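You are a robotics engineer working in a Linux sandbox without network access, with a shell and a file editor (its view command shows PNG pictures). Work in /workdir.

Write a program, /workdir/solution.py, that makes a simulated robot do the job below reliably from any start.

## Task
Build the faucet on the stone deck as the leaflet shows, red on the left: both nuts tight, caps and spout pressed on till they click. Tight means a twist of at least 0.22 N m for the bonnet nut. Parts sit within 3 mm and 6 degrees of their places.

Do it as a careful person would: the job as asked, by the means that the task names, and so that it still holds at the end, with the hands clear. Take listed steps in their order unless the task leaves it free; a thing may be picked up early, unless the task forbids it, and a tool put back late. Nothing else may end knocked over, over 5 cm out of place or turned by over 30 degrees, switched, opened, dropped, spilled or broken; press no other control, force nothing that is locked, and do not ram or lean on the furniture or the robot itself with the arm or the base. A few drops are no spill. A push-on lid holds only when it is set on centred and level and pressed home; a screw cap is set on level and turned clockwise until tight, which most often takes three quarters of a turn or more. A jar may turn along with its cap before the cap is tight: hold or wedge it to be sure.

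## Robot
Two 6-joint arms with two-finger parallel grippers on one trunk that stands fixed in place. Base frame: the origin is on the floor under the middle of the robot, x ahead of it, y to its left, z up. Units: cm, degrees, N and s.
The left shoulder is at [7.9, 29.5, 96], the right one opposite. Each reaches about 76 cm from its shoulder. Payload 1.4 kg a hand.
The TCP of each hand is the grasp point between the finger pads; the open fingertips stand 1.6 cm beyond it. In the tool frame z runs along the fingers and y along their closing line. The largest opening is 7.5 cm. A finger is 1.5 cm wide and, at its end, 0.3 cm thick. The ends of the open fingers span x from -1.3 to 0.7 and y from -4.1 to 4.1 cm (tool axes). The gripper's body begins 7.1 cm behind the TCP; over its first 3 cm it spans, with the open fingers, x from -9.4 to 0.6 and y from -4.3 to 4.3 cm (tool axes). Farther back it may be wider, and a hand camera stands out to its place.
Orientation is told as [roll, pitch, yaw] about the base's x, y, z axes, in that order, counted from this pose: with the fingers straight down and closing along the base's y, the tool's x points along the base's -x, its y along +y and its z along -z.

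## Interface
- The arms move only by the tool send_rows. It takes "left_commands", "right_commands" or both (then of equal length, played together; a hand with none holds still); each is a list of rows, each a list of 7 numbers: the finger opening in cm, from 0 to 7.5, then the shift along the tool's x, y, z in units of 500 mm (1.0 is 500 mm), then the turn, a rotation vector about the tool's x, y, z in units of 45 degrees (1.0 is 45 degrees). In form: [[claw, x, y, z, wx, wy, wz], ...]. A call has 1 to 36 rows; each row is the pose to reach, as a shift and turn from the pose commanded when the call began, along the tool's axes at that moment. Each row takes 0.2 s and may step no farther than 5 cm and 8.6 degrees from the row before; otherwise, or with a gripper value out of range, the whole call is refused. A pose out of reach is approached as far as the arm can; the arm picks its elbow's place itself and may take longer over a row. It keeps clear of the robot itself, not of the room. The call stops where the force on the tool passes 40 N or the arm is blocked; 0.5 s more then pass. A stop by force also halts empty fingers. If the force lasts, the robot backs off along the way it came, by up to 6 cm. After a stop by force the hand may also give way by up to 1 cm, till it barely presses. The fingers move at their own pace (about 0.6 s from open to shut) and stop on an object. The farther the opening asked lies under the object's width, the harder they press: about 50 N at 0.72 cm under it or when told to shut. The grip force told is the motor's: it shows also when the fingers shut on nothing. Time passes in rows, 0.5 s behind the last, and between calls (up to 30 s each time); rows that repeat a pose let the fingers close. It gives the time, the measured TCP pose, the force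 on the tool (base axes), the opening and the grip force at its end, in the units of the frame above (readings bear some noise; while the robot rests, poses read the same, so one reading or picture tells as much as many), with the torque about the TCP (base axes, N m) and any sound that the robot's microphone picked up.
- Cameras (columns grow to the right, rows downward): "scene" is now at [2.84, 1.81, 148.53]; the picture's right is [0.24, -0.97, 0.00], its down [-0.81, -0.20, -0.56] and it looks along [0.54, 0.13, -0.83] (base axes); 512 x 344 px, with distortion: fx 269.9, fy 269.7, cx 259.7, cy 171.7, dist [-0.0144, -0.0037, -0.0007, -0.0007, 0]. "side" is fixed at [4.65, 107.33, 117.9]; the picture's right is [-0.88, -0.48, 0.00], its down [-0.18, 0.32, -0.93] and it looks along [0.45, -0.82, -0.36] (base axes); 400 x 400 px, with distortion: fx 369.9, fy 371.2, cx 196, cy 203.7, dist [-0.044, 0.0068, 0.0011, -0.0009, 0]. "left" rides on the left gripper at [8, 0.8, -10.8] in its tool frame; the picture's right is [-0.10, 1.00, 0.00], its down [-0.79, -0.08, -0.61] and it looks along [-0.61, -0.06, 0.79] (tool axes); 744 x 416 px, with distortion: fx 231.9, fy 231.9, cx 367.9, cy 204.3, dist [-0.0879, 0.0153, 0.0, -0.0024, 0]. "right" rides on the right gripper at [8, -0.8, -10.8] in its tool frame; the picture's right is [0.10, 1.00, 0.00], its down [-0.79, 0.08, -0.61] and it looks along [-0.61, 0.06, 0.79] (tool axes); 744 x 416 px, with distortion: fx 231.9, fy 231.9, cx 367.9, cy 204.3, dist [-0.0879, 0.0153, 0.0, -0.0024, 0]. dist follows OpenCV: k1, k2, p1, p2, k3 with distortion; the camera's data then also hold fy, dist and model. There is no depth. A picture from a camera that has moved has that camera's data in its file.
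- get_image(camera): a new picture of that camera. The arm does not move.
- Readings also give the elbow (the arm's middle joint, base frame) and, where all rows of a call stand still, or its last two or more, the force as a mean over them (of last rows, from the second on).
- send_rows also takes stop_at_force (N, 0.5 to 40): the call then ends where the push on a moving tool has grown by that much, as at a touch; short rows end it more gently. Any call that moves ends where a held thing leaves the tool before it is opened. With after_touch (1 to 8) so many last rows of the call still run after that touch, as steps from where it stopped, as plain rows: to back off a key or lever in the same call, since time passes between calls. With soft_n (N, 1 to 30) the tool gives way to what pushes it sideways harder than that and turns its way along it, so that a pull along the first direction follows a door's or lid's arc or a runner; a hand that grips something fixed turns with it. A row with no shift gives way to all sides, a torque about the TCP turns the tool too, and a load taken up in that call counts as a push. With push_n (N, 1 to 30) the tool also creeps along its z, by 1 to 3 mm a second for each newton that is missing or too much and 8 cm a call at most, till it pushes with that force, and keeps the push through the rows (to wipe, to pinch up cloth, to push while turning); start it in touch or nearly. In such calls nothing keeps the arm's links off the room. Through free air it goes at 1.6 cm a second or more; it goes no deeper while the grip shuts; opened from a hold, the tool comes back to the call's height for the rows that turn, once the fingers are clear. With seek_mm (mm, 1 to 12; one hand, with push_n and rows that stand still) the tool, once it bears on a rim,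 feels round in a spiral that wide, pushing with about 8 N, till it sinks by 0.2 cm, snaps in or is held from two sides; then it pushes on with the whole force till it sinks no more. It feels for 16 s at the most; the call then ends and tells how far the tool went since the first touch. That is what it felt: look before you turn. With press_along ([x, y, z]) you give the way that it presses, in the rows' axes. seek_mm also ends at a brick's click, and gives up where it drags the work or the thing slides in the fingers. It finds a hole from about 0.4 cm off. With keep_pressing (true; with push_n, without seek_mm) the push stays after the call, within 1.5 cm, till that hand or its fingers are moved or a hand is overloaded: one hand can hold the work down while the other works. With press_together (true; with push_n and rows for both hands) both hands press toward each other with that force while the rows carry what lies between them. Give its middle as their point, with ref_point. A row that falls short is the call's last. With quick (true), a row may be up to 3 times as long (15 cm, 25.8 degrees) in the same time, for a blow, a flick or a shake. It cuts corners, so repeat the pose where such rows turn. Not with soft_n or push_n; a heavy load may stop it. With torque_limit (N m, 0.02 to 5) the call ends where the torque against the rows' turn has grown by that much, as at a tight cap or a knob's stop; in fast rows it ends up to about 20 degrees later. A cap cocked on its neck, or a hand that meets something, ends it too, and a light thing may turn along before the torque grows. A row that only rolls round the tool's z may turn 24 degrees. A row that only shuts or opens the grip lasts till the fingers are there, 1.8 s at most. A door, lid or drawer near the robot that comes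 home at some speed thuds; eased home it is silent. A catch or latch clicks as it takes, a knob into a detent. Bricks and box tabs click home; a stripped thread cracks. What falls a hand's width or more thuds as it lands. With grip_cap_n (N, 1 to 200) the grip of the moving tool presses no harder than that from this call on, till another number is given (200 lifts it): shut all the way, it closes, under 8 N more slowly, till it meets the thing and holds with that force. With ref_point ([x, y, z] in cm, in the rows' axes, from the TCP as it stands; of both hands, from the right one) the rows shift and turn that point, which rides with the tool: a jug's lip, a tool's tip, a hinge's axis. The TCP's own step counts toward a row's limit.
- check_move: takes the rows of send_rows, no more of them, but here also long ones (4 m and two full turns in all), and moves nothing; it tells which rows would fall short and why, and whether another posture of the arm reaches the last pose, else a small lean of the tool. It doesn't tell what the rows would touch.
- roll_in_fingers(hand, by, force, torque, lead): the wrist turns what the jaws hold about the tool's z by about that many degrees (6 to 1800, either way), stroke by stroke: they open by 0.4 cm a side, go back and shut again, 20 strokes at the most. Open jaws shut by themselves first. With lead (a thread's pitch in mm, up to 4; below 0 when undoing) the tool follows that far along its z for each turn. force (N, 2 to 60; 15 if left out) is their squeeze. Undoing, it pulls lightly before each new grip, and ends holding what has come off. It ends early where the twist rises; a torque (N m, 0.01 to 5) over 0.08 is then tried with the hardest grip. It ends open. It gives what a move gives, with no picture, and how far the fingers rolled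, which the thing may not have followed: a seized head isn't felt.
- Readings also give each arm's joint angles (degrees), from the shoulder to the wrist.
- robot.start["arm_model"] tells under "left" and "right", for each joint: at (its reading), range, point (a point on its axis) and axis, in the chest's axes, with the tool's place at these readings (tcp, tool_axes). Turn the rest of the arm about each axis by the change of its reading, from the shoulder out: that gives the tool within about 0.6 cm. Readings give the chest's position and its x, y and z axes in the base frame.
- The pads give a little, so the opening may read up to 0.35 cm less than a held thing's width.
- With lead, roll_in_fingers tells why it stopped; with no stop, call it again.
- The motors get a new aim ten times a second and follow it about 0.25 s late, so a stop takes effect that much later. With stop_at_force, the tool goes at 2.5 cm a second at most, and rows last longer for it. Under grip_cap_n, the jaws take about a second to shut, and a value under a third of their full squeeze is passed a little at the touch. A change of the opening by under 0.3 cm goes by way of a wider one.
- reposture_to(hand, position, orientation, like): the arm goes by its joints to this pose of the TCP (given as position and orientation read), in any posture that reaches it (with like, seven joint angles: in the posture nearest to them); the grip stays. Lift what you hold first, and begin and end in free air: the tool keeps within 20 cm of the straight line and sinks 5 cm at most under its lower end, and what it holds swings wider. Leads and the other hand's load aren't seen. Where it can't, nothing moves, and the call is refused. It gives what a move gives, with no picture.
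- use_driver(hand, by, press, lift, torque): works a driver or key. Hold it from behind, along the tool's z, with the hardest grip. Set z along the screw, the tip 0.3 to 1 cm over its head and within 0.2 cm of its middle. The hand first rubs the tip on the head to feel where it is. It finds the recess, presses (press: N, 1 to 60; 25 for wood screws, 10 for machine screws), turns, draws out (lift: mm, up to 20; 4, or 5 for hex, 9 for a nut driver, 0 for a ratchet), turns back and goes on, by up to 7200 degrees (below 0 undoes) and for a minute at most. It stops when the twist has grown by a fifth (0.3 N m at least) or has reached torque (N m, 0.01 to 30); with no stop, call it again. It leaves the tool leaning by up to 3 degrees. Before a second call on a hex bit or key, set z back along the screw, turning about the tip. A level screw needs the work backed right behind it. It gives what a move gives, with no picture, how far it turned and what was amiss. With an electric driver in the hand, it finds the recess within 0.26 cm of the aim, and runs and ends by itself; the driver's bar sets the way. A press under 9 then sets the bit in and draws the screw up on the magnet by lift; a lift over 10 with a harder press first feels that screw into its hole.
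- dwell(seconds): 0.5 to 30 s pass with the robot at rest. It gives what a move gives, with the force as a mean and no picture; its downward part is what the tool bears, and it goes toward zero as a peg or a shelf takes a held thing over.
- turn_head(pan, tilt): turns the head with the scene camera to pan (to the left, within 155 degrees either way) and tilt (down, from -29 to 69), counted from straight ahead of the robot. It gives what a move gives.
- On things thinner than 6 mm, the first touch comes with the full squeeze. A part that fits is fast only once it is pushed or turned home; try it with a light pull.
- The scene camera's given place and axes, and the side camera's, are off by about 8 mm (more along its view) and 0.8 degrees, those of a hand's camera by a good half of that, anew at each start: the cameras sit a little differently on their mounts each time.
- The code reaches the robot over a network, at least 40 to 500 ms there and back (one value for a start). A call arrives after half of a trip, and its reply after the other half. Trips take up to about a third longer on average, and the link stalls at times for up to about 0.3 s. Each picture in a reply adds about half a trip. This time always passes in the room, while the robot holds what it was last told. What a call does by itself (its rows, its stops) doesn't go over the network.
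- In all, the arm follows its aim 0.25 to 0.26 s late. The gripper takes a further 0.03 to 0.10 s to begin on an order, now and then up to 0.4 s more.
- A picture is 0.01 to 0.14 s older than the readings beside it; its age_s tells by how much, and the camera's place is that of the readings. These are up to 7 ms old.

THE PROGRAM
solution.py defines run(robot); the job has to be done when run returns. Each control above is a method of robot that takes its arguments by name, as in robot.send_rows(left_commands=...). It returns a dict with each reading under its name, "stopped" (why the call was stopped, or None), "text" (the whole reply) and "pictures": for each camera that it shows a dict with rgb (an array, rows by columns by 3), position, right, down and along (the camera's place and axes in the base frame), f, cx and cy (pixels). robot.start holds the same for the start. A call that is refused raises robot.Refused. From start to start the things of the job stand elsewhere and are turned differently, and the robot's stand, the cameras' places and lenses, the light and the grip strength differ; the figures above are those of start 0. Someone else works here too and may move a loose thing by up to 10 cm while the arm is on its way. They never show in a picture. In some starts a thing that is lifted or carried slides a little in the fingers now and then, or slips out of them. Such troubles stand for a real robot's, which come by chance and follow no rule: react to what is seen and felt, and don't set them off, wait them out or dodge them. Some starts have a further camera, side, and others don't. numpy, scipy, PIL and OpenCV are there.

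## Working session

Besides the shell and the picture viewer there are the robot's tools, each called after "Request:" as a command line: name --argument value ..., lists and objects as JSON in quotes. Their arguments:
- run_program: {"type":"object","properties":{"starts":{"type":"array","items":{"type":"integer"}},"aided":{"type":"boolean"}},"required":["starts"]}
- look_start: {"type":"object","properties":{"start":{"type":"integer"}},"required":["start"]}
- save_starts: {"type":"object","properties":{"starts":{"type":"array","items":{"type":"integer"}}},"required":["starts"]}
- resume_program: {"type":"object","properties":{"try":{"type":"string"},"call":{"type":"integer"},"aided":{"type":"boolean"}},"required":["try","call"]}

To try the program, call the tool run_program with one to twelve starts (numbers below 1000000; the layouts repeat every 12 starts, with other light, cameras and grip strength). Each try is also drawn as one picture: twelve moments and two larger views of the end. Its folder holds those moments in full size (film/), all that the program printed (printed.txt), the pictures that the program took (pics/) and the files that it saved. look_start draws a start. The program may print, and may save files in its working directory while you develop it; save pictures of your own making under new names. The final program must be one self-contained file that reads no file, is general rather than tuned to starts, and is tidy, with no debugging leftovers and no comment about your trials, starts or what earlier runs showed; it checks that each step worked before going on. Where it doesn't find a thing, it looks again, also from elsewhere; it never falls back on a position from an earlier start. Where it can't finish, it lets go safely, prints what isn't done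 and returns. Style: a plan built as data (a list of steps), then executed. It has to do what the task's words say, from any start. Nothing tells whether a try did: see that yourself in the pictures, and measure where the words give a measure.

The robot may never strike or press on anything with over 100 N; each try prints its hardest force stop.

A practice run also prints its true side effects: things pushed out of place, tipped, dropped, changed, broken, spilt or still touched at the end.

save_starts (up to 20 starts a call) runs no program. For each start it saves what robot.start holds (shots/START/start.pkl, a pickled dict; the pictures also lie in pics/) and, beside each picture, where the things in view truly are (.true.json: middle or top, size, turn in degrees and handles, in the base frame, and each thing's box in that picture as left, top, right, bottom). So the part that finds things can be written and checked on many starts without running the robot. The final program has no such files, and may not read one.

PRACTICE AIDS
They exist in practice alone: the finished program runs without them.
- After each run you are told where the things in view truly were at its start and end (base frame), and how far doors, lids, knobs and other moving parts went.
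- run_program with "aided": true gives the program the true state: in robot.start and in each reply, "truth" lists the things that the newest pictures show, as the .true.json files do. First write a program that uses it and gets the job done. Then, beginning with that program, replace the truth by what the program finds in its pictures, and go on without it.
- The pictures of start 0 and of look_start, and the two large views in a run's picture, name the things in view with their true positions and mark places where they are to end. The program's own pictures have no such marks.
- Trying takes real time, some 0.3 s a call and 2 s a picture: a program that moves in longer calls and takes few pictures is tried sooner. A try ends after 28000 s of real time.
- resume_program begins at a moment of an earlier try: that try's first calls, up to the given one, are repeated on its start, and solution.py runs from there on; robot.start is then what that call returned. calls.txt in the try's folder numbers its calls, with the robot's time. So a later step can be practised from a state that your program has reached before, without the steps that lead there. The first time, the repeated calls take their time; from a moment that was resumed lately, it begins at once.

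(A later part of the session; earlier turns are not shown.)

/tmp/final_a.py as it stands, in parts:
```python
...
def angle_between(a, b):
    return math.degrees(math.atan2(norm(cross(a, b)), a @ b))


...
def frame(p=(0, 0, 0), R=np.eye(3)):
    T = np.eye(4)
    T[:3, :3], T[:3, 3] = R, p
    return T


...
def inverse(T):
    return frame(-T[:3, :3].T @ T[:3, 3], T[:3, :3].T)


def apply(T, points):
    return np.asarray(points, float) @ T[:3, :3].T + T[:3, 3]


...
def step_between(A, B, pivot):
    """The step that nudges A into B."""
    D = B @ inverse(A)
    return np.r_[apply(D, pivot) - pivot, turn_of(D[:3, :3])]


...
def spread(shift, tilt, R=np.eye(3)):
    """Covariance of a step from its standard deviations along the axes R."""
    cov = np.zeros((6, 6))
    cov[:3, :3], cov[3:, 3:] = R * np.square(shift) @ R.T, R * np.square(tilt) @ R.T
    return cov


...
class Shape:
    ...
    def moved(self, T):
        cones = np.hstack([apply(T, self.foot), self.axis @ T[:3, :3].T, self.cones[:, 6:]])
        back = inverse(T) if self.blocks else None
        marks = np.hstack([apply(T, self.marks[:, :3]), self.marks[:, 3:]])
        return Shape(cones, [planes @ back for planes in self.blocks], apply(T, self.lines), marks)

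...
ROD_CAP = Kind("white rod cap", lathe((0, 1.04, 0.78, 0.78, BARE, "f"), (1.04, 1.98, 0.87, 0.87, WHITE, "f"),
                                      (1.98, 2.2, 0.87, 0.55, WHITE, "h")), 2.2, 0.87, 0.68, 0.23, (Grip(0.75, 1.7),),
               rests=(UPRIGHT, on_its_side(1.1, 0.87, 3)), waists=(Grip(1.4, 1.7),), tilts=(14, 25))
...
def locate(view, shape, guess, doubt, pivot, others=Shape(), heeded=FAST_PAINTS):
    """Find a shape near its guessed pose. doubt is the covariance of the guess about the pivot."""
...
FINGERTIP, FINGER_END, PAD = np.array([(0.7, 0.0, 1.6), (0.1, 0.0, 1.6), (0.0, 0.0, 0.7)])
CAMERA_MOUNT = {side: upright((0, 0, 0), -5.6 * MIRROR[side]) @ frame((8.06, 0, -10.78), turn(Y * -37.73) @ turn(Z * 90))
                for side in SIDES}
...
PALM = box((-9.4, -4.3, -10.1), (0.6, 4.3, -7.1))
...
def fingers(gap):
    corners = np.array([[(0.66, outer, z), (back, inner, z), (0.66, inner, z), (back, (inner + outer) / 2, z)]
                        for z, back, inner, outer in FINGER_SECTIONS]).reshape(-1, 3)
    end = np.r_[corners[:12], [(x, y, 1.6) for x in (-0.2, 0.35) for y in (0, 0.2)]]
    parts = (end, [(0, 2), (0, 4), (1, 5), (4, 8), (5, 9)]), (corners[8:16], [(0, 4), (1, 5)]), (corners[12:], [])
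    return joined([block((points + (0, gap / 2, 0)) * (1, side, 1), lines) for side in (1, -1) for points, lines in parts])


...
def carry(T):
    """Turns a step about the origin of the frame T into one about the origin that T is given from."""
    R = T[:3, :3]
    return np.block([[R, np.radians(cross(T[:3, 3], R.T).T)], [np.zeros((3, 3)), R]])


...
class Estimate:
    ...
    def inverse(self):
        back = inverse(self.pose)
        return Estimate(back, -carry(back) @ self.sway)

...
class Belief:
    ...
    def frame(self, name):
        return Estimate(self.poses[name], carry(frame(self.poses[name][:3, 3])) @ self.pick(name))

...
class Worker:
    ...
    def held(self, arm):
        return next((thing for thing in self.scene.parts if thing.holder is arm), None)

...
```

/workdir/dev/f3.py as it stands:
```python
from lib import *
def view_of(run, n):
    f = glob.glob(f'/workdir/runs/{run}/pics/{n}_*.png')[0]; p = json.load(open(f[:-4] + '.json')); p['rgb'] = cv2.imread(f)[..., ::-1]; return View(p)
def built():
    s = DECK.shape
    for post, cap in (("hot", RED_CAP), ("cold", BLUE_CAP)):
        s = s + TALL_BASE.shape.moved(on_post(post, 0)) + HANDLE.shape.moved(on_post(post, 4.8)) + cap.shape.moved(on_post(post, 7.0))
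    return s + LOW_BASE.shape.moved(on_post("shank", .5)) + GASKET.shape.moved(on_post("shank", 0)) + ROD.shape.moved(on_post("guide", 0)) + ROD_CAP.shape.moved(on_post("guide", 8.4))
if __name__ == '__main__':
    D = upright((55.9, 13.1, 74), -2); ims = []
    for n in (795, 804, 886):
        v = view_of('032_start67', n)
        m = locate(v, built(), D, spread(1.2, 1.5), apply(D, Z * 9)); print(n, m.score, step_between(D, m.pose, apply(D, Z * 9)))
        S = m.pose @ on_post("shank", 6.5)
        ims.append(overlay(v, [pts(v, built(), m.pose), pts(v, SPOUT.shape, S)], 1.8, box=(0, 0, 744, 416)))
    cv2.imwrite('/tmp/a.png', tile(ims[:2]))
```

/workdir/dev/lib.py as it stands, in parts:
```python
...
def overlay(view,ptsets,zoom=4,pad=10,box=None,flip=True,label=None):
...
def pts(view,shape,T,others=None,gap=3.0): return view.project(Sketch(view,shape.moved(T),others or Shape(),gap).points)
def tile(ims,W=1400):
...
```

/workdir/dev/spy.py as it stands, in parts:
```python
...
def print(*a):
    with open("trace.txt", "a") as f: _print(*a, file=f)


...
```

```bash
cd /workdir; for n in 60 61 62 63 64 65 66 67 68 69 70 71; do echo "== $n"; cat runs/032_start$n/printed.txt | cut -c1-150; done; sed -n 1,5p runs/032_start62/calls.txt; cat dev/lib.py | head -60; cat dev/build.sh; cat dev/spy.py
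```

```text
== 60
The faucet is built.
== 61
fit low base shank: the low base slipped out of the fingers
square spout shank: the spout does not turn into line
The faucet is built.
== 62
fit cross handle hot: the cross handle is not where it was
fit white rod cap guide: the white rod cap does not go on
fit white rod cap guide: the white rod cap does not go on
fit white rod cap guide: the white rod cap does not go on
The faucet is built.
== 63
fit cross handle cold: the cross handle does not come up with the hand
fit cross handle cold: the cross handle does not come up with the hand
fit red index cap hot: the red index cap does not go on
The faucet is built.
== 64
fit blue index cap cold: the blue index cap is not where it was
fit lift rod guide: the deck is not where it was
The faucet is built.
== 65
fit bonnet nut cold: the bonnet nut is not where it was
The faucet is built.
== 66
fit tall base hot: the tall base does not come up with the hand
The faucet is built.
== 67
fit white rod cap guide: the white rod cap does not go on
fit white rod cap guide: the white rod cap does not go on
fit white rod cap guide: the white rod cap does not go on
fit spout shank: the spout does not go on
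fit spout shank: the spout does not go on
fit spout shank: the spout does not go on
fit spout shank: the spout does not go on
fit spout shank: the spout does not go on
fit spout shank: the spout does not go on
fit spout shank: the spout does not go on
fit spout shank: the spout does not go on
Not done: fit spout shank; square spout shank; press_home spout shank; inspect; square cross handle hot; square cross handle cold; square spout shank;
== 68
The faucet is built.
== 69
The faucet is built.
== 70
fit bonnet nut cold: the bonnet nut does not come up with the hand
The faucet is built.
== 71
fit bonnet nut hot: the bonnet nut is not where it was
fit tall base hot: the tall base slipped out of the fingers
fit low base shank: the low base does not go on
The faucet is built.
1 4.3 s send_rows
2 6.9 s send_rows
3 7.1 s get_image
4 10.8 s send_rows
5 11.1 s get_image
import glob, pickle, json, time, sys, os
os.environ['OPENBLAS_NUM_THREADS']='1'
def _load(upto):
    for f in sorted(glob.glob('/workdir/src/*.py')):
        if int(os.path.basename(f)[:2])<=upto: exec(compile(open(f).read(),f,'exec'),globals())
_load(99)
np.set_printoptions(precision=2,suppress=True,linewidth=200)
def overlay(view,ptsets,zoom=4,pad=10,box=None,flip=True,label=None):
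    allp=np.vstack(ptsets) if len(ptsets) else None
    if box is None: box=np.r_[allp.min(0)-pad,allp.max(0)+pad]
    x0,y0,x1,y1=[int(v) for v in box]; w,h=view.size
    x0,y0,x1,y1=max(x0,0),max(y0,0),min(x1,w),min(y1,h)
    im=cv2.resize(np.clip(view.exposed()[y0:y1,x0:x1,::-1],0,255).astype(np.uint8),None,fx=zoom,fy=zoom,interpolation=cv2.INTER_CUBIC)
    for P,col in zip(ptsets,[(0,255,0),(255,0,255),(255,255,0),(0,0,255)]*9):
        for u,v in P: cv2.circle(im,(int(round((u-x0+.5)*zoom-.5)),int(round((v-y0+.5)*zoom-.5))),1 if zoom>=3 else 0,col,-1)
    if flip: im=im[::-1,::-1].copy()
    if label: cv2.putText(im,label,(3,14),0,0.45,(0,0,0),3); cv2.putText(im,label,(3,14),0,0.45,(0,255,255),1)
    return im
def pts(view,shape,T,others=None,gap=3.0): return view.project(Sketch(view,shape.moved(T),others or Shape(),gap).points)
def tile(ims,W=1400):
    rows=[];row=[];w=0
    for im in ims:
        if row and w+im.shape[1]>W: rows.append(row);row=[];w=0
        row.append(im);w+=im.shape[1]
    rows.append(row); out=[]
    W=max(sum(i.shape[1] for i in r) for r in rows)
    for r in rows:
        h=max(i.shape[0] for i in r); x=np.hstack([np.pad(i,((0,h-i.shape[0]),(0,0),(0,0))) for i in r]); out.append(np.pad(x,((0,0),(0,W-x.shape[1]),(0,0))))
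    return np.vstack(out)
#!/bin/bash
# usage: dev/build.sh extra.py ...   -> solution.py
cd /workdir && cat src/*.py "$@" > solution.py && python3 -m py_compile solution.py && wc -l solution.py


import pickle, time, os, io, traceback
np.set_printoptions(precision=2, suppress=True, linewidth=250)
TRUE_NAME = {'deck': 'faucet deck', 'tall base': 'tall handle base', 'gasket': 'spout gasket', 'low base': 'low spout base', 'spout': 'gooseneck spout'}
RESUME = None
ONLY = None
_print = print
def print(*a):
    with open("trace.txt", "a") as f: _print(*a, file=f)


class Spy:
    def __init__(self, robot):
        self._r, self.start, self.Refused, self.calls, self.truth, self.time, self.log, self.looks = robot, robot.start, robot.Refused, 0, None, 0, [], []
    def __getattr__(self, name):
        if name.startswith("__"): raise AttributeError(name)
        f = getattr(self._r, name)
        def call(**kw):
            self.calls += 1
            try: r = f(**kw)
            except self.Refused as e: print(f"    [{self.calls}] REFUSED {name}: {e}"[:200]); raise
            self.time = r.get("time", self.time)
            if name == "get_image": self.truth, self.pic = r.get("truth"), r["pictures"][kw["camera"]]
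            else:
                self.last = r
                ex = [l for l in r["text"].split("\n") if l and not l.startswith(("left", "right", "chest", "head", "time", "stops so"))]
                if ex: print(f"    [{self.calls}]", " | ".join(ex)[:260])
            return r
        return call


def true_of(w, thing):
    sc = w.scene; c = apply(sc.pose(thing), (-4.05 if thing.kind is SPOUT else 0, 0, thing.kind.height / 2))
    ts = [t for t in w.robot.truth or [] if t["name"] == TRUE_NAME.get(thing.kind.name, thing.kind.name)]
    return (min(ts, key=lambda t: norm(np.array(t["centre"]) - c)) if ts else None), c


def gauge(w):
    t, c = true_of(w, w.scene.deck)
    if t: w.true_deck = upright((*t["centre"][:2], 74), t["yaw"] + 90)
    return w.true_deck @ inverse(w.scene.pose(w.scene.deck)) if hasattr(w, "true_deck") else np.eye(4)


def tell(w, thing):
    t, c = true_of(w, thing)
    if not t: return "(no truth)"
    G = gauge(w); e = apply(G, c) - t["centre"]; s = f"err {e} tilt {t['tilt']}/{angle_between(w.scene.pose(thing)[:3, 2], Z):.0f}"
    if thing.kind.period: s += f" yawerr {wrap(heading((G @ w.scene.pose(thing))[:3, 0]) - t['yaw'] - 90, thing.kind.period):.0f}"
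    if thing.holder is not None and hasattr(w, "true_deck"):
        s += f" deckpos {apply(inverse(w.true_deck), t['centre'])[:2]} foot {t['foot_top_z'][0] - 74 - SLAB_TOP:.1f}"
        if thing.kind.period: s += f" yaw {wrap(t['yaw'] + 90 - heading(w.true_deck[:3, 0]), thing.kind.period):.0f}"
    return s


def patch(cls, name):
    def deco(f):
        old = getattr(cls, name)
        setattr(cls, name, lambda self, *a, **k: f(old, self, *a, **k))
    return deco

SCORES = []
@patch(Scene, "match")
def _(old, self, shot, thing, *a, **k):
    r = old(self, shot, thing, *a, **k); SCORES.append((thing, r[0].score, r[0].share)); return r


class Keeper(pickle.Pickler):
    def persistent_id(self, obj):
        if isinstance(obj, Spy): return "robot"
        if isinstance(obj, (type, Kind)) and getattr(obj, "__module__", "") == Kind.__module__ or isinstance(obj, Kind):
            for k, v in globals().items():
                if v is obj: return k

def dumps(obj):
    f = io.BytesIO(); Keeper(f).dump(obj); return f.getvalue()

def loads(data, robot=None):
    u = pickle.Unpickler(io.BytesIO(data)); u.persistent_load = lambda k: robot if k == "robot" else globals()[k]; return u.load()


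@patch(Worker, "look")
def _(old, self, arm, *things):
    SCORES.clear(); view = arm.look()
    os.makedirs("looks", exist_ok=True)
    pic = dict(self.robot.pic); pic["rgb"] = cv2.imencode(".png", pic["rgb"][..., ::-1])[1]
    leg, self.leg = self.leg, None
    open(f"looks/{self.robot.calls:04d}.pkl", "wb").write(dumps(dict(pic=pic, worker=self, side=arm.side, things=things, truth=self.robot.truth)))
    self.leg = leg; arm.look = lambda: view; SEEN.clear()
    try: shot = old(self, arm, *things)
    finally: del arm.look
    if things:
        main = things[-1]; sc = lambda t: "/".join(f"{s:.2f}"[1:] for th, s, sh in SCORES if th is t)
        print(f"    look[{self.robot.calls}]", " ".join(f"{''.join(x[0] for x in t.kind.name.split())}:{'FT'[int(SEEN[t])]}{sc(t)}" for t in things if SEEN.get(t) is not None), tell(self, main) if self.scene.known([main]) else "")
    return shot

SEEN = {}
@patch(Scene, "observe")
def _(old, self, shot, thing, *a, **k):
    SEEN[thing] = old(self, shot, thing, *a, **k); return SEEN[thing]

@patch(Fitter, "search")
def _(old, self, thing, post):
    n = self.robot.calls
    try: old(self, thing, post)
    finally:
        ts = [(t["centre"], t["tilt"]) for t in self.robot.truth or [] if t["name"] == TRUE_NAME.get(thing.kind.name, thing.kind.name)]
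        print(f"  searched[{n}] {thing.kind.name}: truth {ts}", (self.scene.foot(thing), "fitted" * thing.fitted, tell(self, thing)) if self.scene.known([thing]) else "NOT FOUND")

@patch(Worker, "drag")
def _(old, self, thing, hook, slide):
    print(f"  drag {thing.kind.name} at {self.scene.foot(thing)} {hook} {slide}"); return old(self, thing, hook, slide)

DROPS = {}
@patch(Worker, "pick_up")
def _(old, self, thing, hold):
    old(self, thing, hold); arm = thing.holder; start = int(os.getcwd().split("start")[-1])
    for drop in DROPS.get(start, []):
        if drop[0] is thing.kind:
            DROPS[start].remove(drop); print("  FORCED DROP", drop[1:])
            hand = arm.hand().pose; spot = min(free_spots(self.scene, thing), key=lambda p: norm(p - hand[:3, 3]) + 50 * (p[2] > 78) * (len(drop) < 4))
            goal = swung(hand, turn(hand[:3, 1] * drop[2]), hand[:3, 3]); goal[:3, 3] = spot + Z * drop[1]
            self.travel(arm, within_reach(arm.side, goal, 2)); arm.grip(7.5); self.checked(arm, arm.grip(0.0))

def hold_text(h, T):
    H = h.hand(T); return f"{h.side} lean {h.grip.lean} tip {h.grip.tip}{f' bite {h.grip.bite}' * bool(h.grip.bite)} off {wrap(hand_yaw(H) - heading(outward(h.side, T[:3, 3]))):.0f} spare {solve(h.side, H)[1]:.1f}{' head-on' * h.head_on}"

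@patch(Worker, "approach")
def _(old, self, thing, hold):
    print(f"  approach {thing.kind.name} at {self.scene.foot(thing)}", hold_text(hold, self.scene.pose(thing))); return old(self, thing, hold)

@patch(Worker, "creep")
def _(old, self, arm, miss, way, backs):
    n = self.robot.calls; old(self, arm, miss, way, backs); print(f"    crept in {self.robot.calls - n}, miss", miss() + way * backs[-1])

@patch(Worker, "shut")
def _(old, self, arm, thing):
    try: old(self, arm, thing)
    finally: print(f"    shut gap {arm.gap} force {self.robot.last[arm.side + '_gripper_force']}")

@patch(Worker, "set_down")
def _(old, self, arm, hold, pose, rest):
    print(f"  set_down at {pose[:3, 3]} tilt {angle_between(pose[:3, 2], Z):.0f}", hold_text(hold, pose)); return old(self, arm, hold, pose, rest)

@patch(Fitter, "insert")
def _(old, self, arm, hold, post):
    print(f"  insert", hold_text(hold, self.on_axis(self.held(arm).kind, post, SEATS[self.held(arm).kind].height))); return old(self, arm, hold, post)

@patch(Fitter, "slip_on")
def _(old, self, arm, hold, post):
    print(f"  slip_on", hold_text(hold, self.on_axis(self.held(arm).kind, post, SEATS[self.held(arm).kind].height))); return old(self, arm, hold, post)

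@patch(Fitter, "beside")
def _(old, self, arm, post):
    n = self.robot.calls; r = old(self, arm, post)
    if self.robot.calls > n: print("    beside?", r, [round(s[1], 2) for s in SCORES], tell(self, self.held(arm)))
    return r

@patch(Arm, "align")
def _(old, self, goal, pivot, rise, *a, **o):
    before = step_between(self.hand().pose, goal, pivot); r = old(self, goal, pivot, rise, *a, **o)
    print(f"    align[{self.robot.calls}] {o.get('push_n', '')} rise {rise:.2f} {before[:2]}{before[3:].round(0)} -> {step_between(self.hand().pose, goal, pivot).round(1)} F {self.force}")
    return r

@patch(Fitter, "swing")
def _(old, self, arm, pose, angle, **o):
    r = old(self, arm, pose, angle, **o)
    if o: print(f"    swung to {wrap(hand_yaw(arm.hand().pose) - hand_yaw(self.holds[arm].hand(pose))):.0f} of {angle:.0f} F {arm.force} T {arm.torque} gap {arm.gap}")
    return r

@patch(Arm, "press")
def _(old, self, force, rows, *a, **o):
    r = old(self, force, rows, *a, **o); w = self.robot.worker; th = w.held(self)
    print(f"    press[{self.robot.calls}] {force} {o or ''} F {self.force} gap {self.gap}", "foot", apply(inverse(w.scene.pose(w.scene.deck)), w.scene.foot(th)) - Z * SLAB_TOP if th else "")
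    return r

@patch(Arm, "play")
def _(old, self, aims, **o):
    lost = self.aim_lost; r = old(self, aims, **o)
    self.robot.log.append(dict(call=self.robot.calls, side=self.side, aim=aims[-1], lost=lost, read=self.read, F=self.force, T=self.torque, gap=self.gap, o=o, n=len(aims), stopped=r, t=self.robot.time))
    return r

@patch(Worker, "survey")
def _(old, self, things):
    try: old(self, things)
    finally:
        sc = self.scene; print("  surveyed, missing:", [t.kind.name for t in sc.things if not sc.known([t])])
        if self.robot.truth and sc.known([sc.deck]):
            G = gauge(self); print("  off:", [(t.kind.name, round(norm(apply(G, c) - tr["centre"]), 1)) for t in sc.known(sc.parts) for tr, c in [true_of(self, t)] if tr and norm(apply(G, c) - tr["centre"]) > 0.7])


def checkpoint(fitter, index):
    fitter.leg = None; open(f"state_{index}.pkl", "wb").write(dumps((fitter, fitter.robot.calls))); pickle.dump(fitter.robot.log, open("moves.pkl", "wb"))


def run(robot):
    spy = Spy(robot); first = 0; start = int(os.getcwd().split("start")[-1])
    if RESUME:
        fitter, spy.calls = loads(open(f"/workdir/runs/{RESUME[0]}/state_{RESUME[1]}.pkl", "rb").read(), spy); first = RESUME[1]
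    else: fitter = Fitter(spy)
    spy.worker = fitter; failed = []
    try:
        for index, step in enumerate(PLAN):
            if index < first or ONLY and not ONLY(start, index, step): continue
            if step[0] != "draw_near": checkpoint(fitter, index); print(f"STEP {index} {describe(step)} call {spy.calls} t {spy.time} cpu {time.process_time():.0f}")
            if step[1:] and step[1:] in [PLAN[i][1:] for i in failed]: continue
            try: ok = carry_out(fitter, step)
            except Exception: print(traceback.format_exc()); ok = False
            if not ok:
                failed.append(index); print("FAILED", index)
                if len(failed) > 2 or index == 0: break
                with contextlib.suppress(Mishap): fitter.recover()
                if not carry_out(fitter, ("stand_clear",)): break
        carry_out(fitter, ("stand_clear",))
    except Exception: print(traceback.format_exc()); failed.append("crash")
    with contextlib.suppress(Exception): print("CLICKED", [p for p in POSTS if fitter.clicked(p)])
    checkpoint(fitter, "end"); print("END", failed, f"calls {spy.calls} t {spy.time} cpu {time.process_time():.0f}"); _print("END", failed, f"calls {spy.calls} t {spy.time} cpu {time.process_time():.0f}")
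```

```bash
cd /workdir; ls runs/032_start62; ls runs/032_start62/pics/*.png | sed 's/.*\///; s/.png//' | tail -62 | tr '\n' ' '; echo; tail -190 runs/032_start62/calls.txt | awk '{printf "%s:%s%s ", $1, substr($4,1,3), (NF>4? "*":"")}'; echo; ls runs/032_start67/pics/*.png | sed 's/.*\///; s/.png//' | tail -100 | tr '\n' ' '; cat dev/f2.py
```

```text
calls.txt
film
film.png
pics
printed.txt
solution.py
526_left 533_left 537_left 539_left 547_left 552_left 554_left 560_left 571_left 575_left 577_left 584_left 589_left 591_left 595_left 604_left 608_left 610_left 617_left 620_left 623_left 627_left 633_left 635_left 639_left 645_left 647_left 651_left 659_left 669_right 671_right 674_left 676_left 687_left 690_left 693_left 697_left 712_left 716_right 718_right 725_right 729_right 734_left 736_left 738_left 740_left 742_left 744_left 746_left 748_left 750_left 752_left 754_left 756_left 758_left 760_left 764_right 768_left 770_left 782_left 785_left 787_left 
543:sen 544:get 545:sen 546:sen 547:sen 548:sen 549:rep 550:sen 551:sen 552:sen 553:get 554:sen 555:sen 556:sen 557:get 558:sen 559:get 560:sen 561:sen 562:sen 563:sen 564:sen 565:sen 566:get 567:sen 568:sen 569:get 570:sen 571:get 572:sen 573:sen 574:sen 575:get 576:sen 577:sen 578:rep 579:sen 580:sen 581:get 582:sen 583:get 584:sen 585:sen 586:sen 587:get 588:sen 589:sen 590:rep 591:sen 592:sen 593:get 594:sen 595:get 596:sen 597:sen 598:sen 599:get 600:sen 601:sen 602:rep 603:sen 604:sen 605:sen 606:sen 607:get 608:sen 609:sen 610:rep 611:sen 612:sen 613:sen 614:sen 615:sen 616:get 617:sen 618:get 619:sen 620:sen 621:get 622:sen 623:get 624:sen 625:sen 626:sen 627:sen 628:sen 629:sen 630:sen 631:sen 632:sen 633:sen 634:get 635:sen 636:sen 637:get 638:sen 639:get 640:sen 641:sen 642:sen 643:get 644:sen 645:sen 646:sen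 647:sen 648:sen 649:sen 650:sen 651:sen 652:sen 653:sen 654:rep 655:sen 656:sen 657:sen 658:get 659:sen 660:sen 661:sen 662:get 663:sen 664:get 665:sen 666:sen 667:sen 668:sen 669:sen 670:sen 671:get 672:sen 673:sen 674:sen 675:get 676:sen 677:sen 678:sen 679:get 680:sen 681:get 682:sen 683:get 684:sen 685:get 686:sen 687:get 688:sen 689:get 690:sen 691:get 692:sen 693:get 694:sen 695:get 696:sen 697:get 698:sen 699:get 700:sen 701:get 702:sen 703:get 704:sen 705:get 706:sen 707:sen 708:sen 709:get 710:sen 711:sen 712:sen 713:get 714:sen 715:get 716:sen 717:sen 718:sen 719:sen 720:sen 721:sen 722:rep 723:sen 724:sen 725:sen 726:get 727:sen 728:sen 729:get 730:sen 731:get 732:sen 
752_left 754_left 773_left 778_right 780_right 787_right 791_right 795_left 798_left 800_left 802_left 804_left 806_left 808_left 810_left 812_left 814_left 816_left 818_left 820_left 822_left 824_left 826_left 828_left 830_left 832_left 834_left 836_left 838_left 840_left 842_left 844_left 848_right 852_left 854_left 856_left 858_left 860_left 862_left 864_left 866_left 868_left 870_left 872_left 874_left 876_left 878_left 880_left 882_left 884_left 886_left 889_right 893_left 895_left 897_left 899_left 901_left 903_left 905_left 907_left 909_left 911_left 913_left 915_left 917_left 920_right 925_left 927_left 929_left 931_left 933_left 935_left 937_left 939_left 941_left 943_left 945_left 947_left 950_right 954_left 956_left 958_left 960_left 962_left 964_left 966_left 968_left 970_left 972_left 974_left 976_left 978_left 981_right 985_left 987_left 989_left 991_left 993_left 996_left 998_left from lib import *
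run, mode = sys.argv[1], sys.argv[2]
ims = []
for n in sys.argv[3:]:
    f = glob.glob(f'/workdir/runs/{run}/pics/{n}_*.png')[0]; p = json.load(open(f[:-4] + '.json')); p['rgb'] = cv2.imread(f)[..., ::-1]; v = View(p)
    x, y, z, r = map(float, mode.split(','))
    c = v.project(np.array([[x, y, z]]))[0]; px = r / norm(v.eye - (x, y, z)) * 232
    px = min(px, 200)
    im = overlay(v, [], 330 / (2 * px), box=(c[0] - px, c[1] - px, c[0] + px, c[1] + px), flip=p['down'][2] > 0, label=os.path.basename(f)[:-4])
    ims.append(im)
cv2.imwrite('/tmp/a.png', tile(ims))
```

```bash
cd /workdir/dev; python3 f2.py 032_start62 58.8,16,89,5 560 571 575 577 584 589 591 595 604 608 610 617 620 623 627 633 635 639 645 647 651 659 687 690 693 697 712 2>&1 | tail -3
```

```text
    im=cv2.resize(np.clip(view.exposed()[y0:y1,x0:x1,::-1],0,255).astype(np.uint8),None,fx=zoom,fy=zoom,interpolation=cv2.INTER_CUBIC)
cv2.error: OpenCV(4.12.0) /io/opencv/modules/imgproc/src/resize.cpp:4208: error: (-215:Assertion failed) !ssize.empty() in function 'resize'
```

View /tmp/a.png

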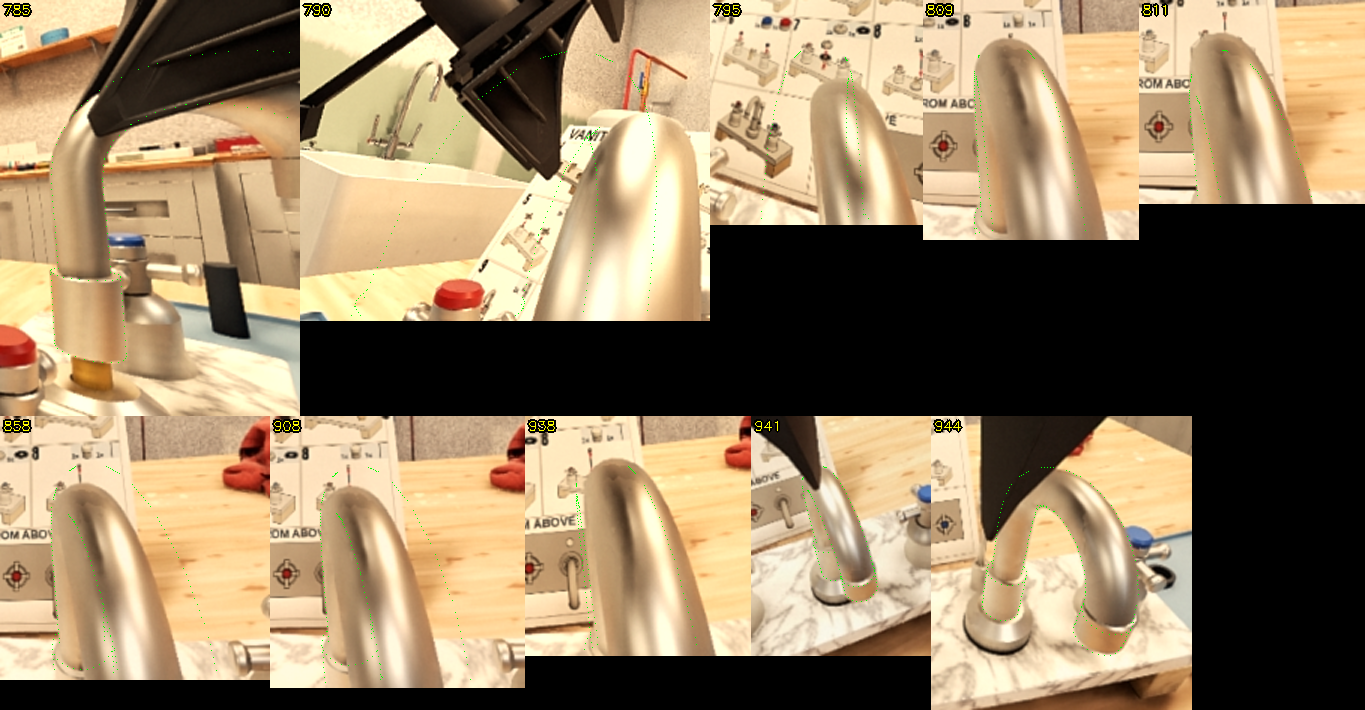

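```bash
cd /workdir/dev; sed -i 's/    px = min(px, 200)/    px = min(px, 200)\n    if not v.shows(np.array([x, y, z])): continue/' f2.py; python3 f2.py 032_start62 58.8,16,89,5 584 589 591 595 604 608 610 617 620 623 627 633 635 639 645 647 651 659 687 690 693 697 712 2>&1 | tail -3
```

```text
(no output)
```

View /tmp/a.png

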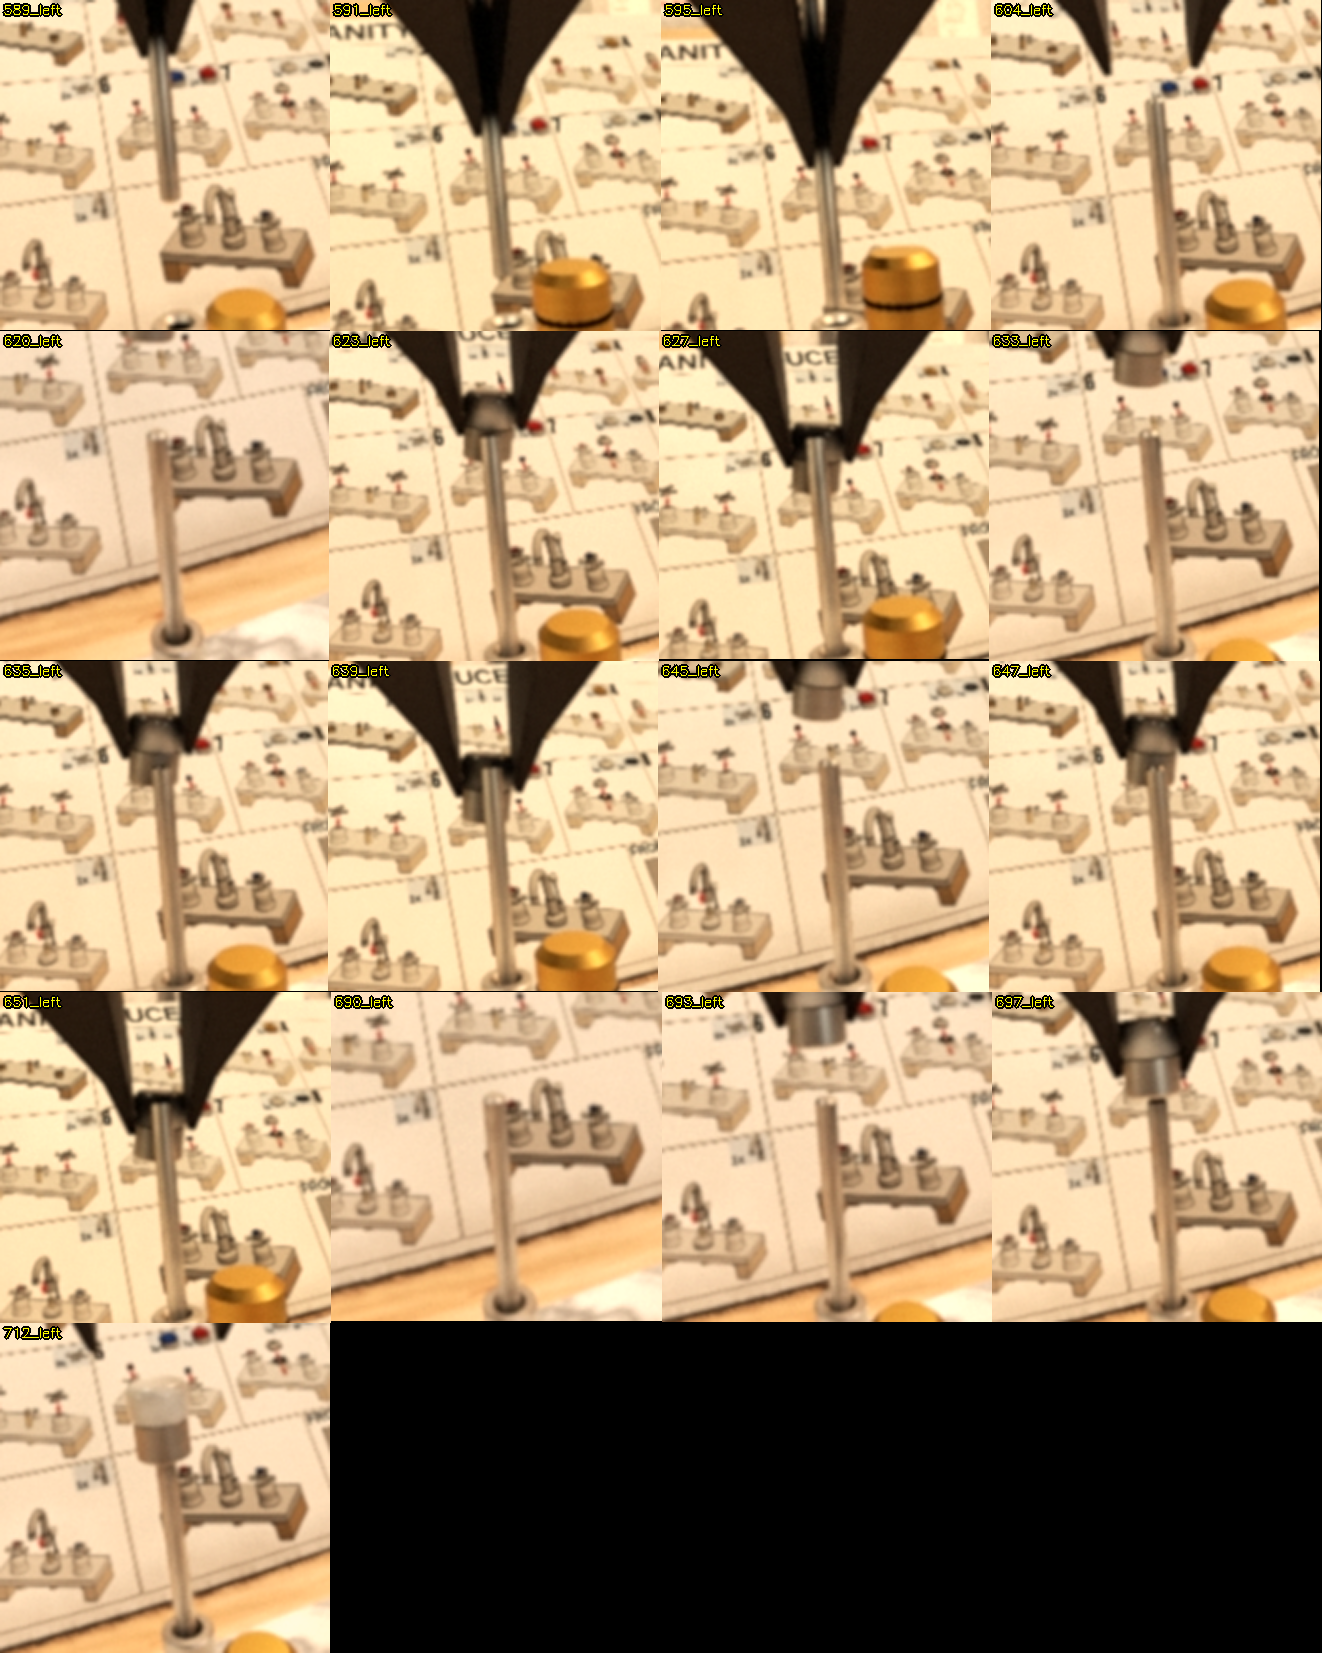

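```bash
cd /workdir; cat src/60_belief.py; cat dev/lk.py; for r in runs/02[5-9]* runs/03[01]*; do echo -n "$r $(ls $r/looks 2>/dev/null | wc -l) "; grep -h "^ONLY" $r/solution.py | tail -1 | cut -c1-170; echo; done | grep -v '^$' | awk '{k=substr($1,1,8); if(k!=p) print; p=k}'; grep -n "def plan_stroke" -A28 src/85_planning.py; grep -n "def plan_watch" -A32 src/85_planning.py
```

```text
# ----------------------------------------------------------------------------------------------
# Belief: one Kalman filter over the arms' errors, the cameras' mounts and the poses of things.
# ----------------------------------------------------------------------------------------------

def carry(T):
    """Turns a step about the origin of the frame T into one about the origin that T is given from."""
    R = T[:3, :3]
    return np.block([[R, np.radians(cross(T[:3, 3], R.T).T)], [np.zeros((3, 3)), R]])


@dataclass
class Estimate:
    """A pose, and its step about the origin for an error in each unknown."""
    pose: np.ndarray
    sway: np.ndarray

    def __matmul__(self, other):
        if isinstance(other, Estimate):
            return Estimate(self.pose @ other.pose, self.sway + carry(self.pose) @ other.sway)
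        return Estimate(self.pose @ other, self.sway)

    def inverse(self):
        back = inverse(self.pose)
        return Estimate(back, -carry(back) @ self.sway)

    def about(self, pivot):
        return carry(frame(-pivot)) @ self.sway


class Belief:
    """Each name stands for six unknowns: a pose, or one number for each joint."""

    def __init__(self, names):
        self.slots = {name: slice(6 * i, 6 * i + 6) for i, name in enumerate(names)}
        self.mean, self.cov = np.zeros(6 * len(names)), np.zeros((6 * len(names),) * 2)
        self.poses = {}

    def pick(self, name):
        return np.eye(len(self.mean))[self.slots[name]]

    def fixed(self, pose):
        return Estimate(pose, np.zeros((6, len(self.mean))))

    def frame(self, name):
        return Estimate(self.poses[name], carry(frame(self.poses[name][:3, 3])) @ self.pick(name))

    def blur(self, name, noise):
        self.cov[self.slots[name], self.slots[name]] += noise

    def fade(self, name, keep, sigma):
        """Forget part of what is known of these unknowns."""
        slot = self.slots[name]
        self.mean[slot] *= keep
        self.cov[slot] *= keep
        self.cov[:, slot] *= keep
        self.blur(name, np.diag((1 - keep ** 2) * sigma ** 2 * np.ones(6)))

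    def assign(self, name, estimate, noise):
        change = np.eye(len(self.mean))
        change[self.slots[name]] = estimate.about(estimate.pose[:3, 3])
        self.poses[name], self.cov = estimate.pose, change @ self.cov @ change.T
        self.blur(name, noise)

    def learn(self, H, before, step, after):
        """A measurement moved H by step, and narrowed its covariance from before to after."""
        gain = self.cov @ H.T @ np.linalg.inv(before)
        self.cov = self.cov - gain @ (before - after) @ gain.T
        self.cov = (self.cov + self.cov.T) / 2
        change = gain @ step
        self.mean += change
        for name, pose in self.poses.items():
            self.poses[name] = nudged(pose, change[self.slots[name]], pose[:3, 3])
from lib import *
import io
def loads(data):
    class U(pickle.Unpickler):
        def persistent_load(s,k): return None if k=='robot' else globals_[k]
        def find_class(s,m,n):
            return globals_[n] if n in globals_ and m.split('.')[0] not in('numpy','builtins','scipy','functools') else super().find_class(m,n)
    return U(io.BytesIO(data)).load()
import lib; globals_=vars(lib)
def look(run,call):
    d=loads(open(f'/workdir/runs/{run}/looks/{call:04d}.pkl','rb').read())
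    d['pic']['rgb']=cv2.imdecode(d['pic']['rgb'],1)[...,::-1]
    w=d['worker']; arm=w.arms[d['side']]; d['shot']=Shot(View(d['pic']),arm,arm.q,arm.gap); d['arm']=arm
    return d
runs/025_start37 11 ONLY = lambda start, index, step: index in (13, 14)
runs/026_start42 133 ONLY = None
runs/027_start36 36 ONLY = lambda start, index, step: index == 0 or step[1:2] in ((ROD,), (ROD_CAP,)) and index < 36
runs/028_start48 136 ONLY = None
runs/029_start38 35 ONLY = lambda start, index, step: index == 0 or step[:2] == ("fit", GASKET)
runs/030_start54 143 ONLY = None
runs/031_start54 100 ONLY = None
287:def plan_stroke(scene, thing, wanted):
288-    """A hold on a part that sits on its post, and how much of the wanted turn can be made from it."""
289-    def totals(where):
290-        worst_passed = np.maximum.accumulate(swept.costs[where][..., passed], -1)
291-        return np.maximum(source.costs[where][..., None], worst_passed) + shortfall
292-
293-    def needs(side, grip, i, k):
294-        return [(source, (side, grip, i))] + [(swept, (side, grip, j)) for j in passed[i, k:0:-1]]
295-
296-    pose = scene.pose(thing)
297-    source, swept = (Site(scene, thing, grips_for(thing), pose, taking) for taking in (True, False))
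298-    steps = np.arange(round(min(abs(wanted), 120) / SPIN_STEP) + 1)
299-    passed = (np.arange(len(SPINS))[:, None] + int(np.sign(wanted)) * steps) % len(SPINS)
300-    shortfall = 5 * steps[-1] / (steps + 1e-3) + 2 * (steps < steps[-1])
301-    _, entry, holds = cheapest(totals, needs, 40)
302-    if entry and (entry[-1] < steps[-1] or abs(wanted) > 120):
303-        wanted = math.copysign(entry[-1] * SPIN_STEP, wanted)
304-    return holds[0], wanted
305-
306-
307-def plan_way(obstacles, side, start, goal, balls):
308-    """Straight stretches from start to goal that keep clear: as few and as low as will do. None if there are none."""
309-    def room(poses):
310-        return np.minimum(*clearances(obstacles, side, poses, balls)).min(1)
311-
312-    ends, best = room([start, goal]), (-2.0, None)
313-    q_start, spare_start = solve(side, start)
314-    across = cross(Z, outward(side, start[:3, 3]))
315-    dodges = 0 * Z, -6 * start[:3, 2], 5 * across, -5 * across
335:def plan_watch(obstacles, shunned, side, points):
336-    """Two poses from which the hand's camera sees these points well, the nearer one last.
337-    They also keep off the shunned shape."""
338-    def is_good(i):
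339-        hidden = (obstacles + (fingers(FULLY_OPEN) + PALM).moved(poses[i])).hides(points, cameras[i, :3, 3])
340-        return not hidden.any() and np.min(clearances(obstacles + shunned, side, poses[i:i + 1], balls)) > 4
341-
342-    bearing, balls = heading(outward(side, points[0])), hand_balls(side, FULLY_OPEN)
343-    choices = itertools.product(range(-40, 41, 8), range(28, 70, 4), (91, 95, 99), (10, 25, 40, 55), (-30, 0, 30))
344-    poses = np.array([frame(polar(side, bearing + aside, radius, height, 0)[:3, 3], leaning(bearing + aside + twist, lean))
345-                      for aside, radius, height, lean, twist in choices])
346-    poses = poses[strain(side, poses) < 3]
347-    cameras = poses @ CAMERA_MOUNT[side]
348-    rays = points - cameras[:, None, :3, 3]
349-    seen, ranges, nearest = rays @ cameras[:, :3, :3], norm(rays[:, 0]), {}
350-    shown = (abs(seen[..., :2]) < seen[..., 2:] * (1.1, 0.7)).all((1, 2))
351-    for i in sorted(np.flatnonzero(shown), key=ranges.item):
352-        sector = heading(rays[i, 0]) // 10
353-        if sector not in nearest and is_good(i):
354-            nearest[sector] = i
355-    if len(nearest) < 2:
356-        raise Mishap(f"the {side} hand finds no place to watch from")
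357-    near, far = max(map(list, itertools.combinations(nearest.values(), 2)),
358-                    key=lambda pair: abs(cross(*rays[pair, 0])[2]) / ranges[pair].prod() ** 2)
359-    return poses[far], poses[near]
```

```bash
cd /workdir/dev; cat > f8.py <<'EOF'
from f3 import *
ims = []
for run, ns in (('032_start62', (608, 610, 617, 620, 674, 676, 687, 690)),):
    for n in ns:
        v = view_of(run, n)
        ims.append(overlay(v, [], 2.2, box=(290, 130, 445, 300), label=f"{run[-2:]} {n}"))
cv2.imwrite('/tmp/a.png', tile(ims))
EOF
python3 f8.py; ls ../runs/032_start67/pics/*.png | sed 's/.*\///; s/.png//' | tail -135 | head -36 | tr '\n' ' '
```

```text
568_left 575_left 579_left 581_left 585_left 592_left 596_left 598_left 606_left 610_left 612_left 618_left 626_left 630_left 632_left 642_left 646_left 648_left 652_left 658_left 660_left 665_left 672_left 674_left 679_left 690_left 700_right 702_right 706_left 708_left 715_left 718_left 720_left 726_left 750_left 752_left 
```

View /tmp/a.png

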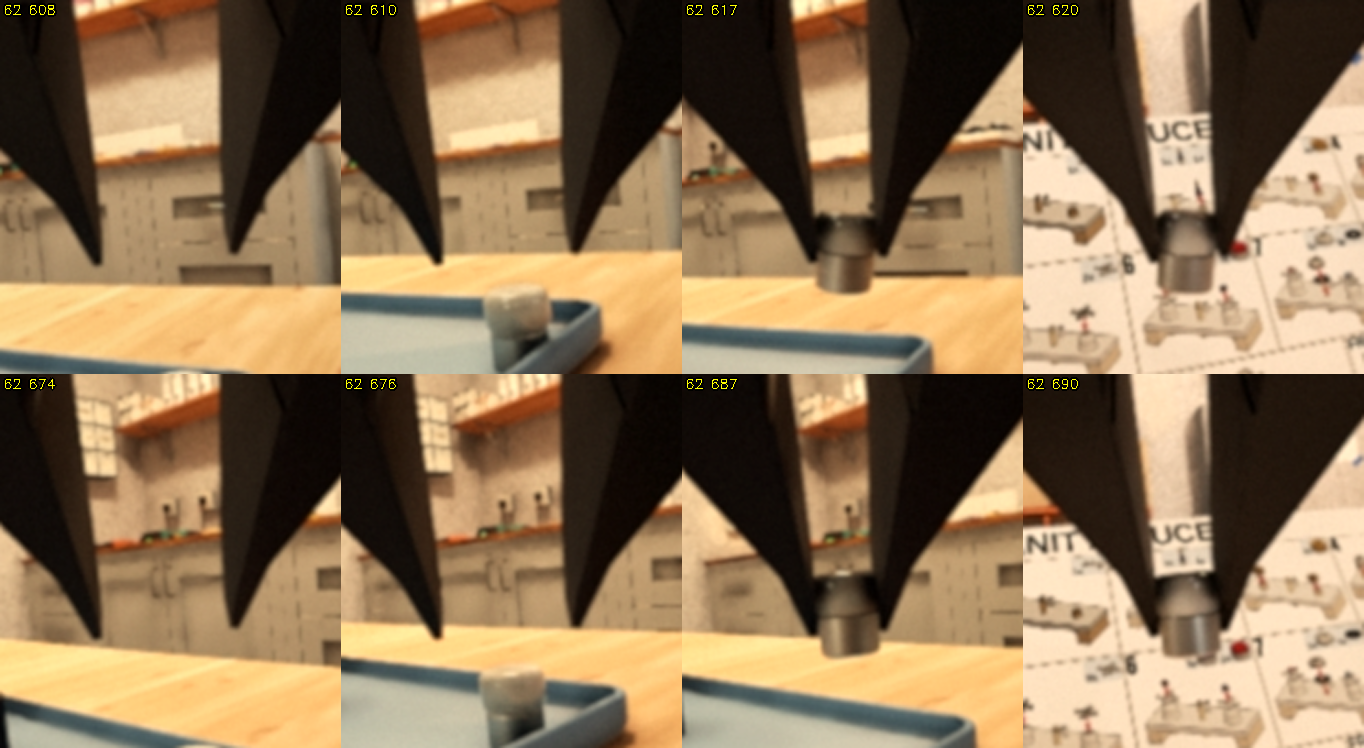

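```bash
cd /workdir/dev; cat > f8.py <<'EOF'
from f3 import *
ims = []
for run, ns in (('032_start62', (617, 620, 623, 633, 687, 690, 693)), ('032_start67', (642, 646, 648, 658, 715, 718, 720))):
    for n in ns:
        v = view_of(run, n)
        H = v.pose @ inverse(CAMERA_MOUNT['left'])
        m = locate(v, fingers(1.55), H, spread(0.4, 0.4), v.eye); H = m.pose
        lean = angle_between(H[:3, 2], -Z)
        if n in (617, 687, 642, 715): g = replace(ROD_CAP.grips[0], lean=lean)
        C = H @ inverse(g.pose); held = inverse(g.pose)
        about = carry(frame(PAD - held[:3, 3]))
        up = about @ spread((0.4, 0.02, 0.4), (0.3, 8, 0.3)) @ about.T + spread((0, 0, 0.3), 0, held[:3, :3])
        piv = apply(C, Z * 1.1); A = carry(frame(-piv)) @ carry(H @ frame(held[:3, 3]))
        base = spread(0.12, 1.5); out = []; P = []
        for doubt in (base, base + A @ up @ A.T):
            k = locate(v, ROD_CAP.shape, C, doubt, piv, (fingers(1.55) + PALM).moved(H))
            out.append(f"{k.score:.2f} sh {k.share:.2f} {step_between(C, k.pose, piv).round(1)}"); P.append(pts(v, ROD_CAP.shape, k.pose, (fingers(1.55) + PALM).moved(H)))
        print(run[-2:], n, f"fingers {m.score:.2f} lean {lean:.0f}", ' | '.join(out))
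        ims.append(overlay(v, P, 3, box=(330, 150, 405, 270), label=f"{run[-2:]} {n}"))
cv2.imwrite('/tmp/a.png', tile(ims, 1600))
EOF
python3 f8.py
```

```text
62 617 fingers 0.50 lean 53 0.21 sh 0.92 [ 0.1 -0.1 -0.1  0.1 -0.5 -0. ] | 0.32 sh 0.71 [ 0.1 -0.2  1.1 -5.3 -1.4 -0. ]
62 620 fingers 0.47 lean 49 0.28 sh 0.87 [ 0.2  0.  -0.  -2.1  1.5  0.1] | 0.39 sh 0.83 [ 1.2 -0.3 -0.1  3.8 -1.9 -0.1]
62 623 fingers 0.51 lean 58 0.30 sh 0.86 [-0.   0.  -0.1  1.4 -0.6  0.1] | 0.36 sh 0.80 [ 1.3 -0.3  0.1  3.6 -1.4  0.4]
62 633 fingers 0.52 lean 57 0.31 sh 0.77 [ 0.2  0.  -0.   1.4  2.1  0. ] | 0.43 sh 0.82 [ 1.1 -0.3  0.   3.2 -1.   0.4]
62 687 fingers 0.50 lean 52 0.31 sh 0.73 [ 0.2 -0.2  0.3  0.4  2.4 -0.1] | 0.38 sh 0.77 [ 0.8 -0.8  0.3 -1.9 -0.7 -0.1]
62 690 fingers 0.48 lean 52 0.31 sh 0.76 [ 0.2 -0.1  0.3 -2.2  0.8 -0. ] | 0.36 sh 0.71 [ 0.8 -0.2  0.3  0.2  3.7 -0.1]
62 693 fingers 0.49 lean 52 0.26 sh 0.82 [ 0.  -0.   0.3 -2.2  1.2  0. ] | 0.39 sh 0.75 [ 0.8 -0.3  0.3 -0.2 -0.6 -0.1]
67 642 fingers 0.54 lean 55 0.22 sh 0.81 [ 0.3 -0.   0.1  1.9 -1.7 -0. ] | 0.35 sh 1.00 [-0.2  0.6 -1.  12.4  3.6 -0.7]
67 646 fingers 0.56 lean 61 0.24 sh 0.88 [ 0.   0.2 -0.  -2.7 -0.5 -0.2] | 0.26 sh 0.93 [ 1.1 -0.1 -0.1  1.8  0.3  0.8]
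67 648 fingers 0.57 lean 61 0.24 sh 0.87 [ 0.2  0.1  0.1 -0.5  0.3 -0.1] | 0.29 sh 0.85 [  1.2  -0.2   0.2  -0.6 -10.2   1.2]
67 658 fingers 0.56 lean 62 0.19 sh 0.92 [-0.1  0.2 -0.  -4.3  0.2 -0.5] | 0.26 sh 0.85 [  1.4  -0.3   0.2  -1.3 -12.    1.2]
67 715 fingers 0.53 lean 52 0.28 sh 0.77 [ 0.  -0.   0.2  0.9 -1.5  0. ] | 0.36 sh 0.89 [ 0.2 -0.1 -0.3 12.7  3.3 -1.2]
67 718 fingers 0.55 lean 53 0.26 sh 0.93 [ 0.1  0.1 -0.1  0.1 -0.6  0. ] | 0.24 sh 0.91 [ 1.  -0.1 -0.2 -0.3  4.9  0.4]
67 720 fingers 0.56 lean 45 0.28 sh 0.86 [ 0.1  0.1 -0.1  1.7 -0.2 -0.2] | 0.34 sh 0.91 [ 0.7 -0.  -0.2 -0.1  1.5  0.4]
```

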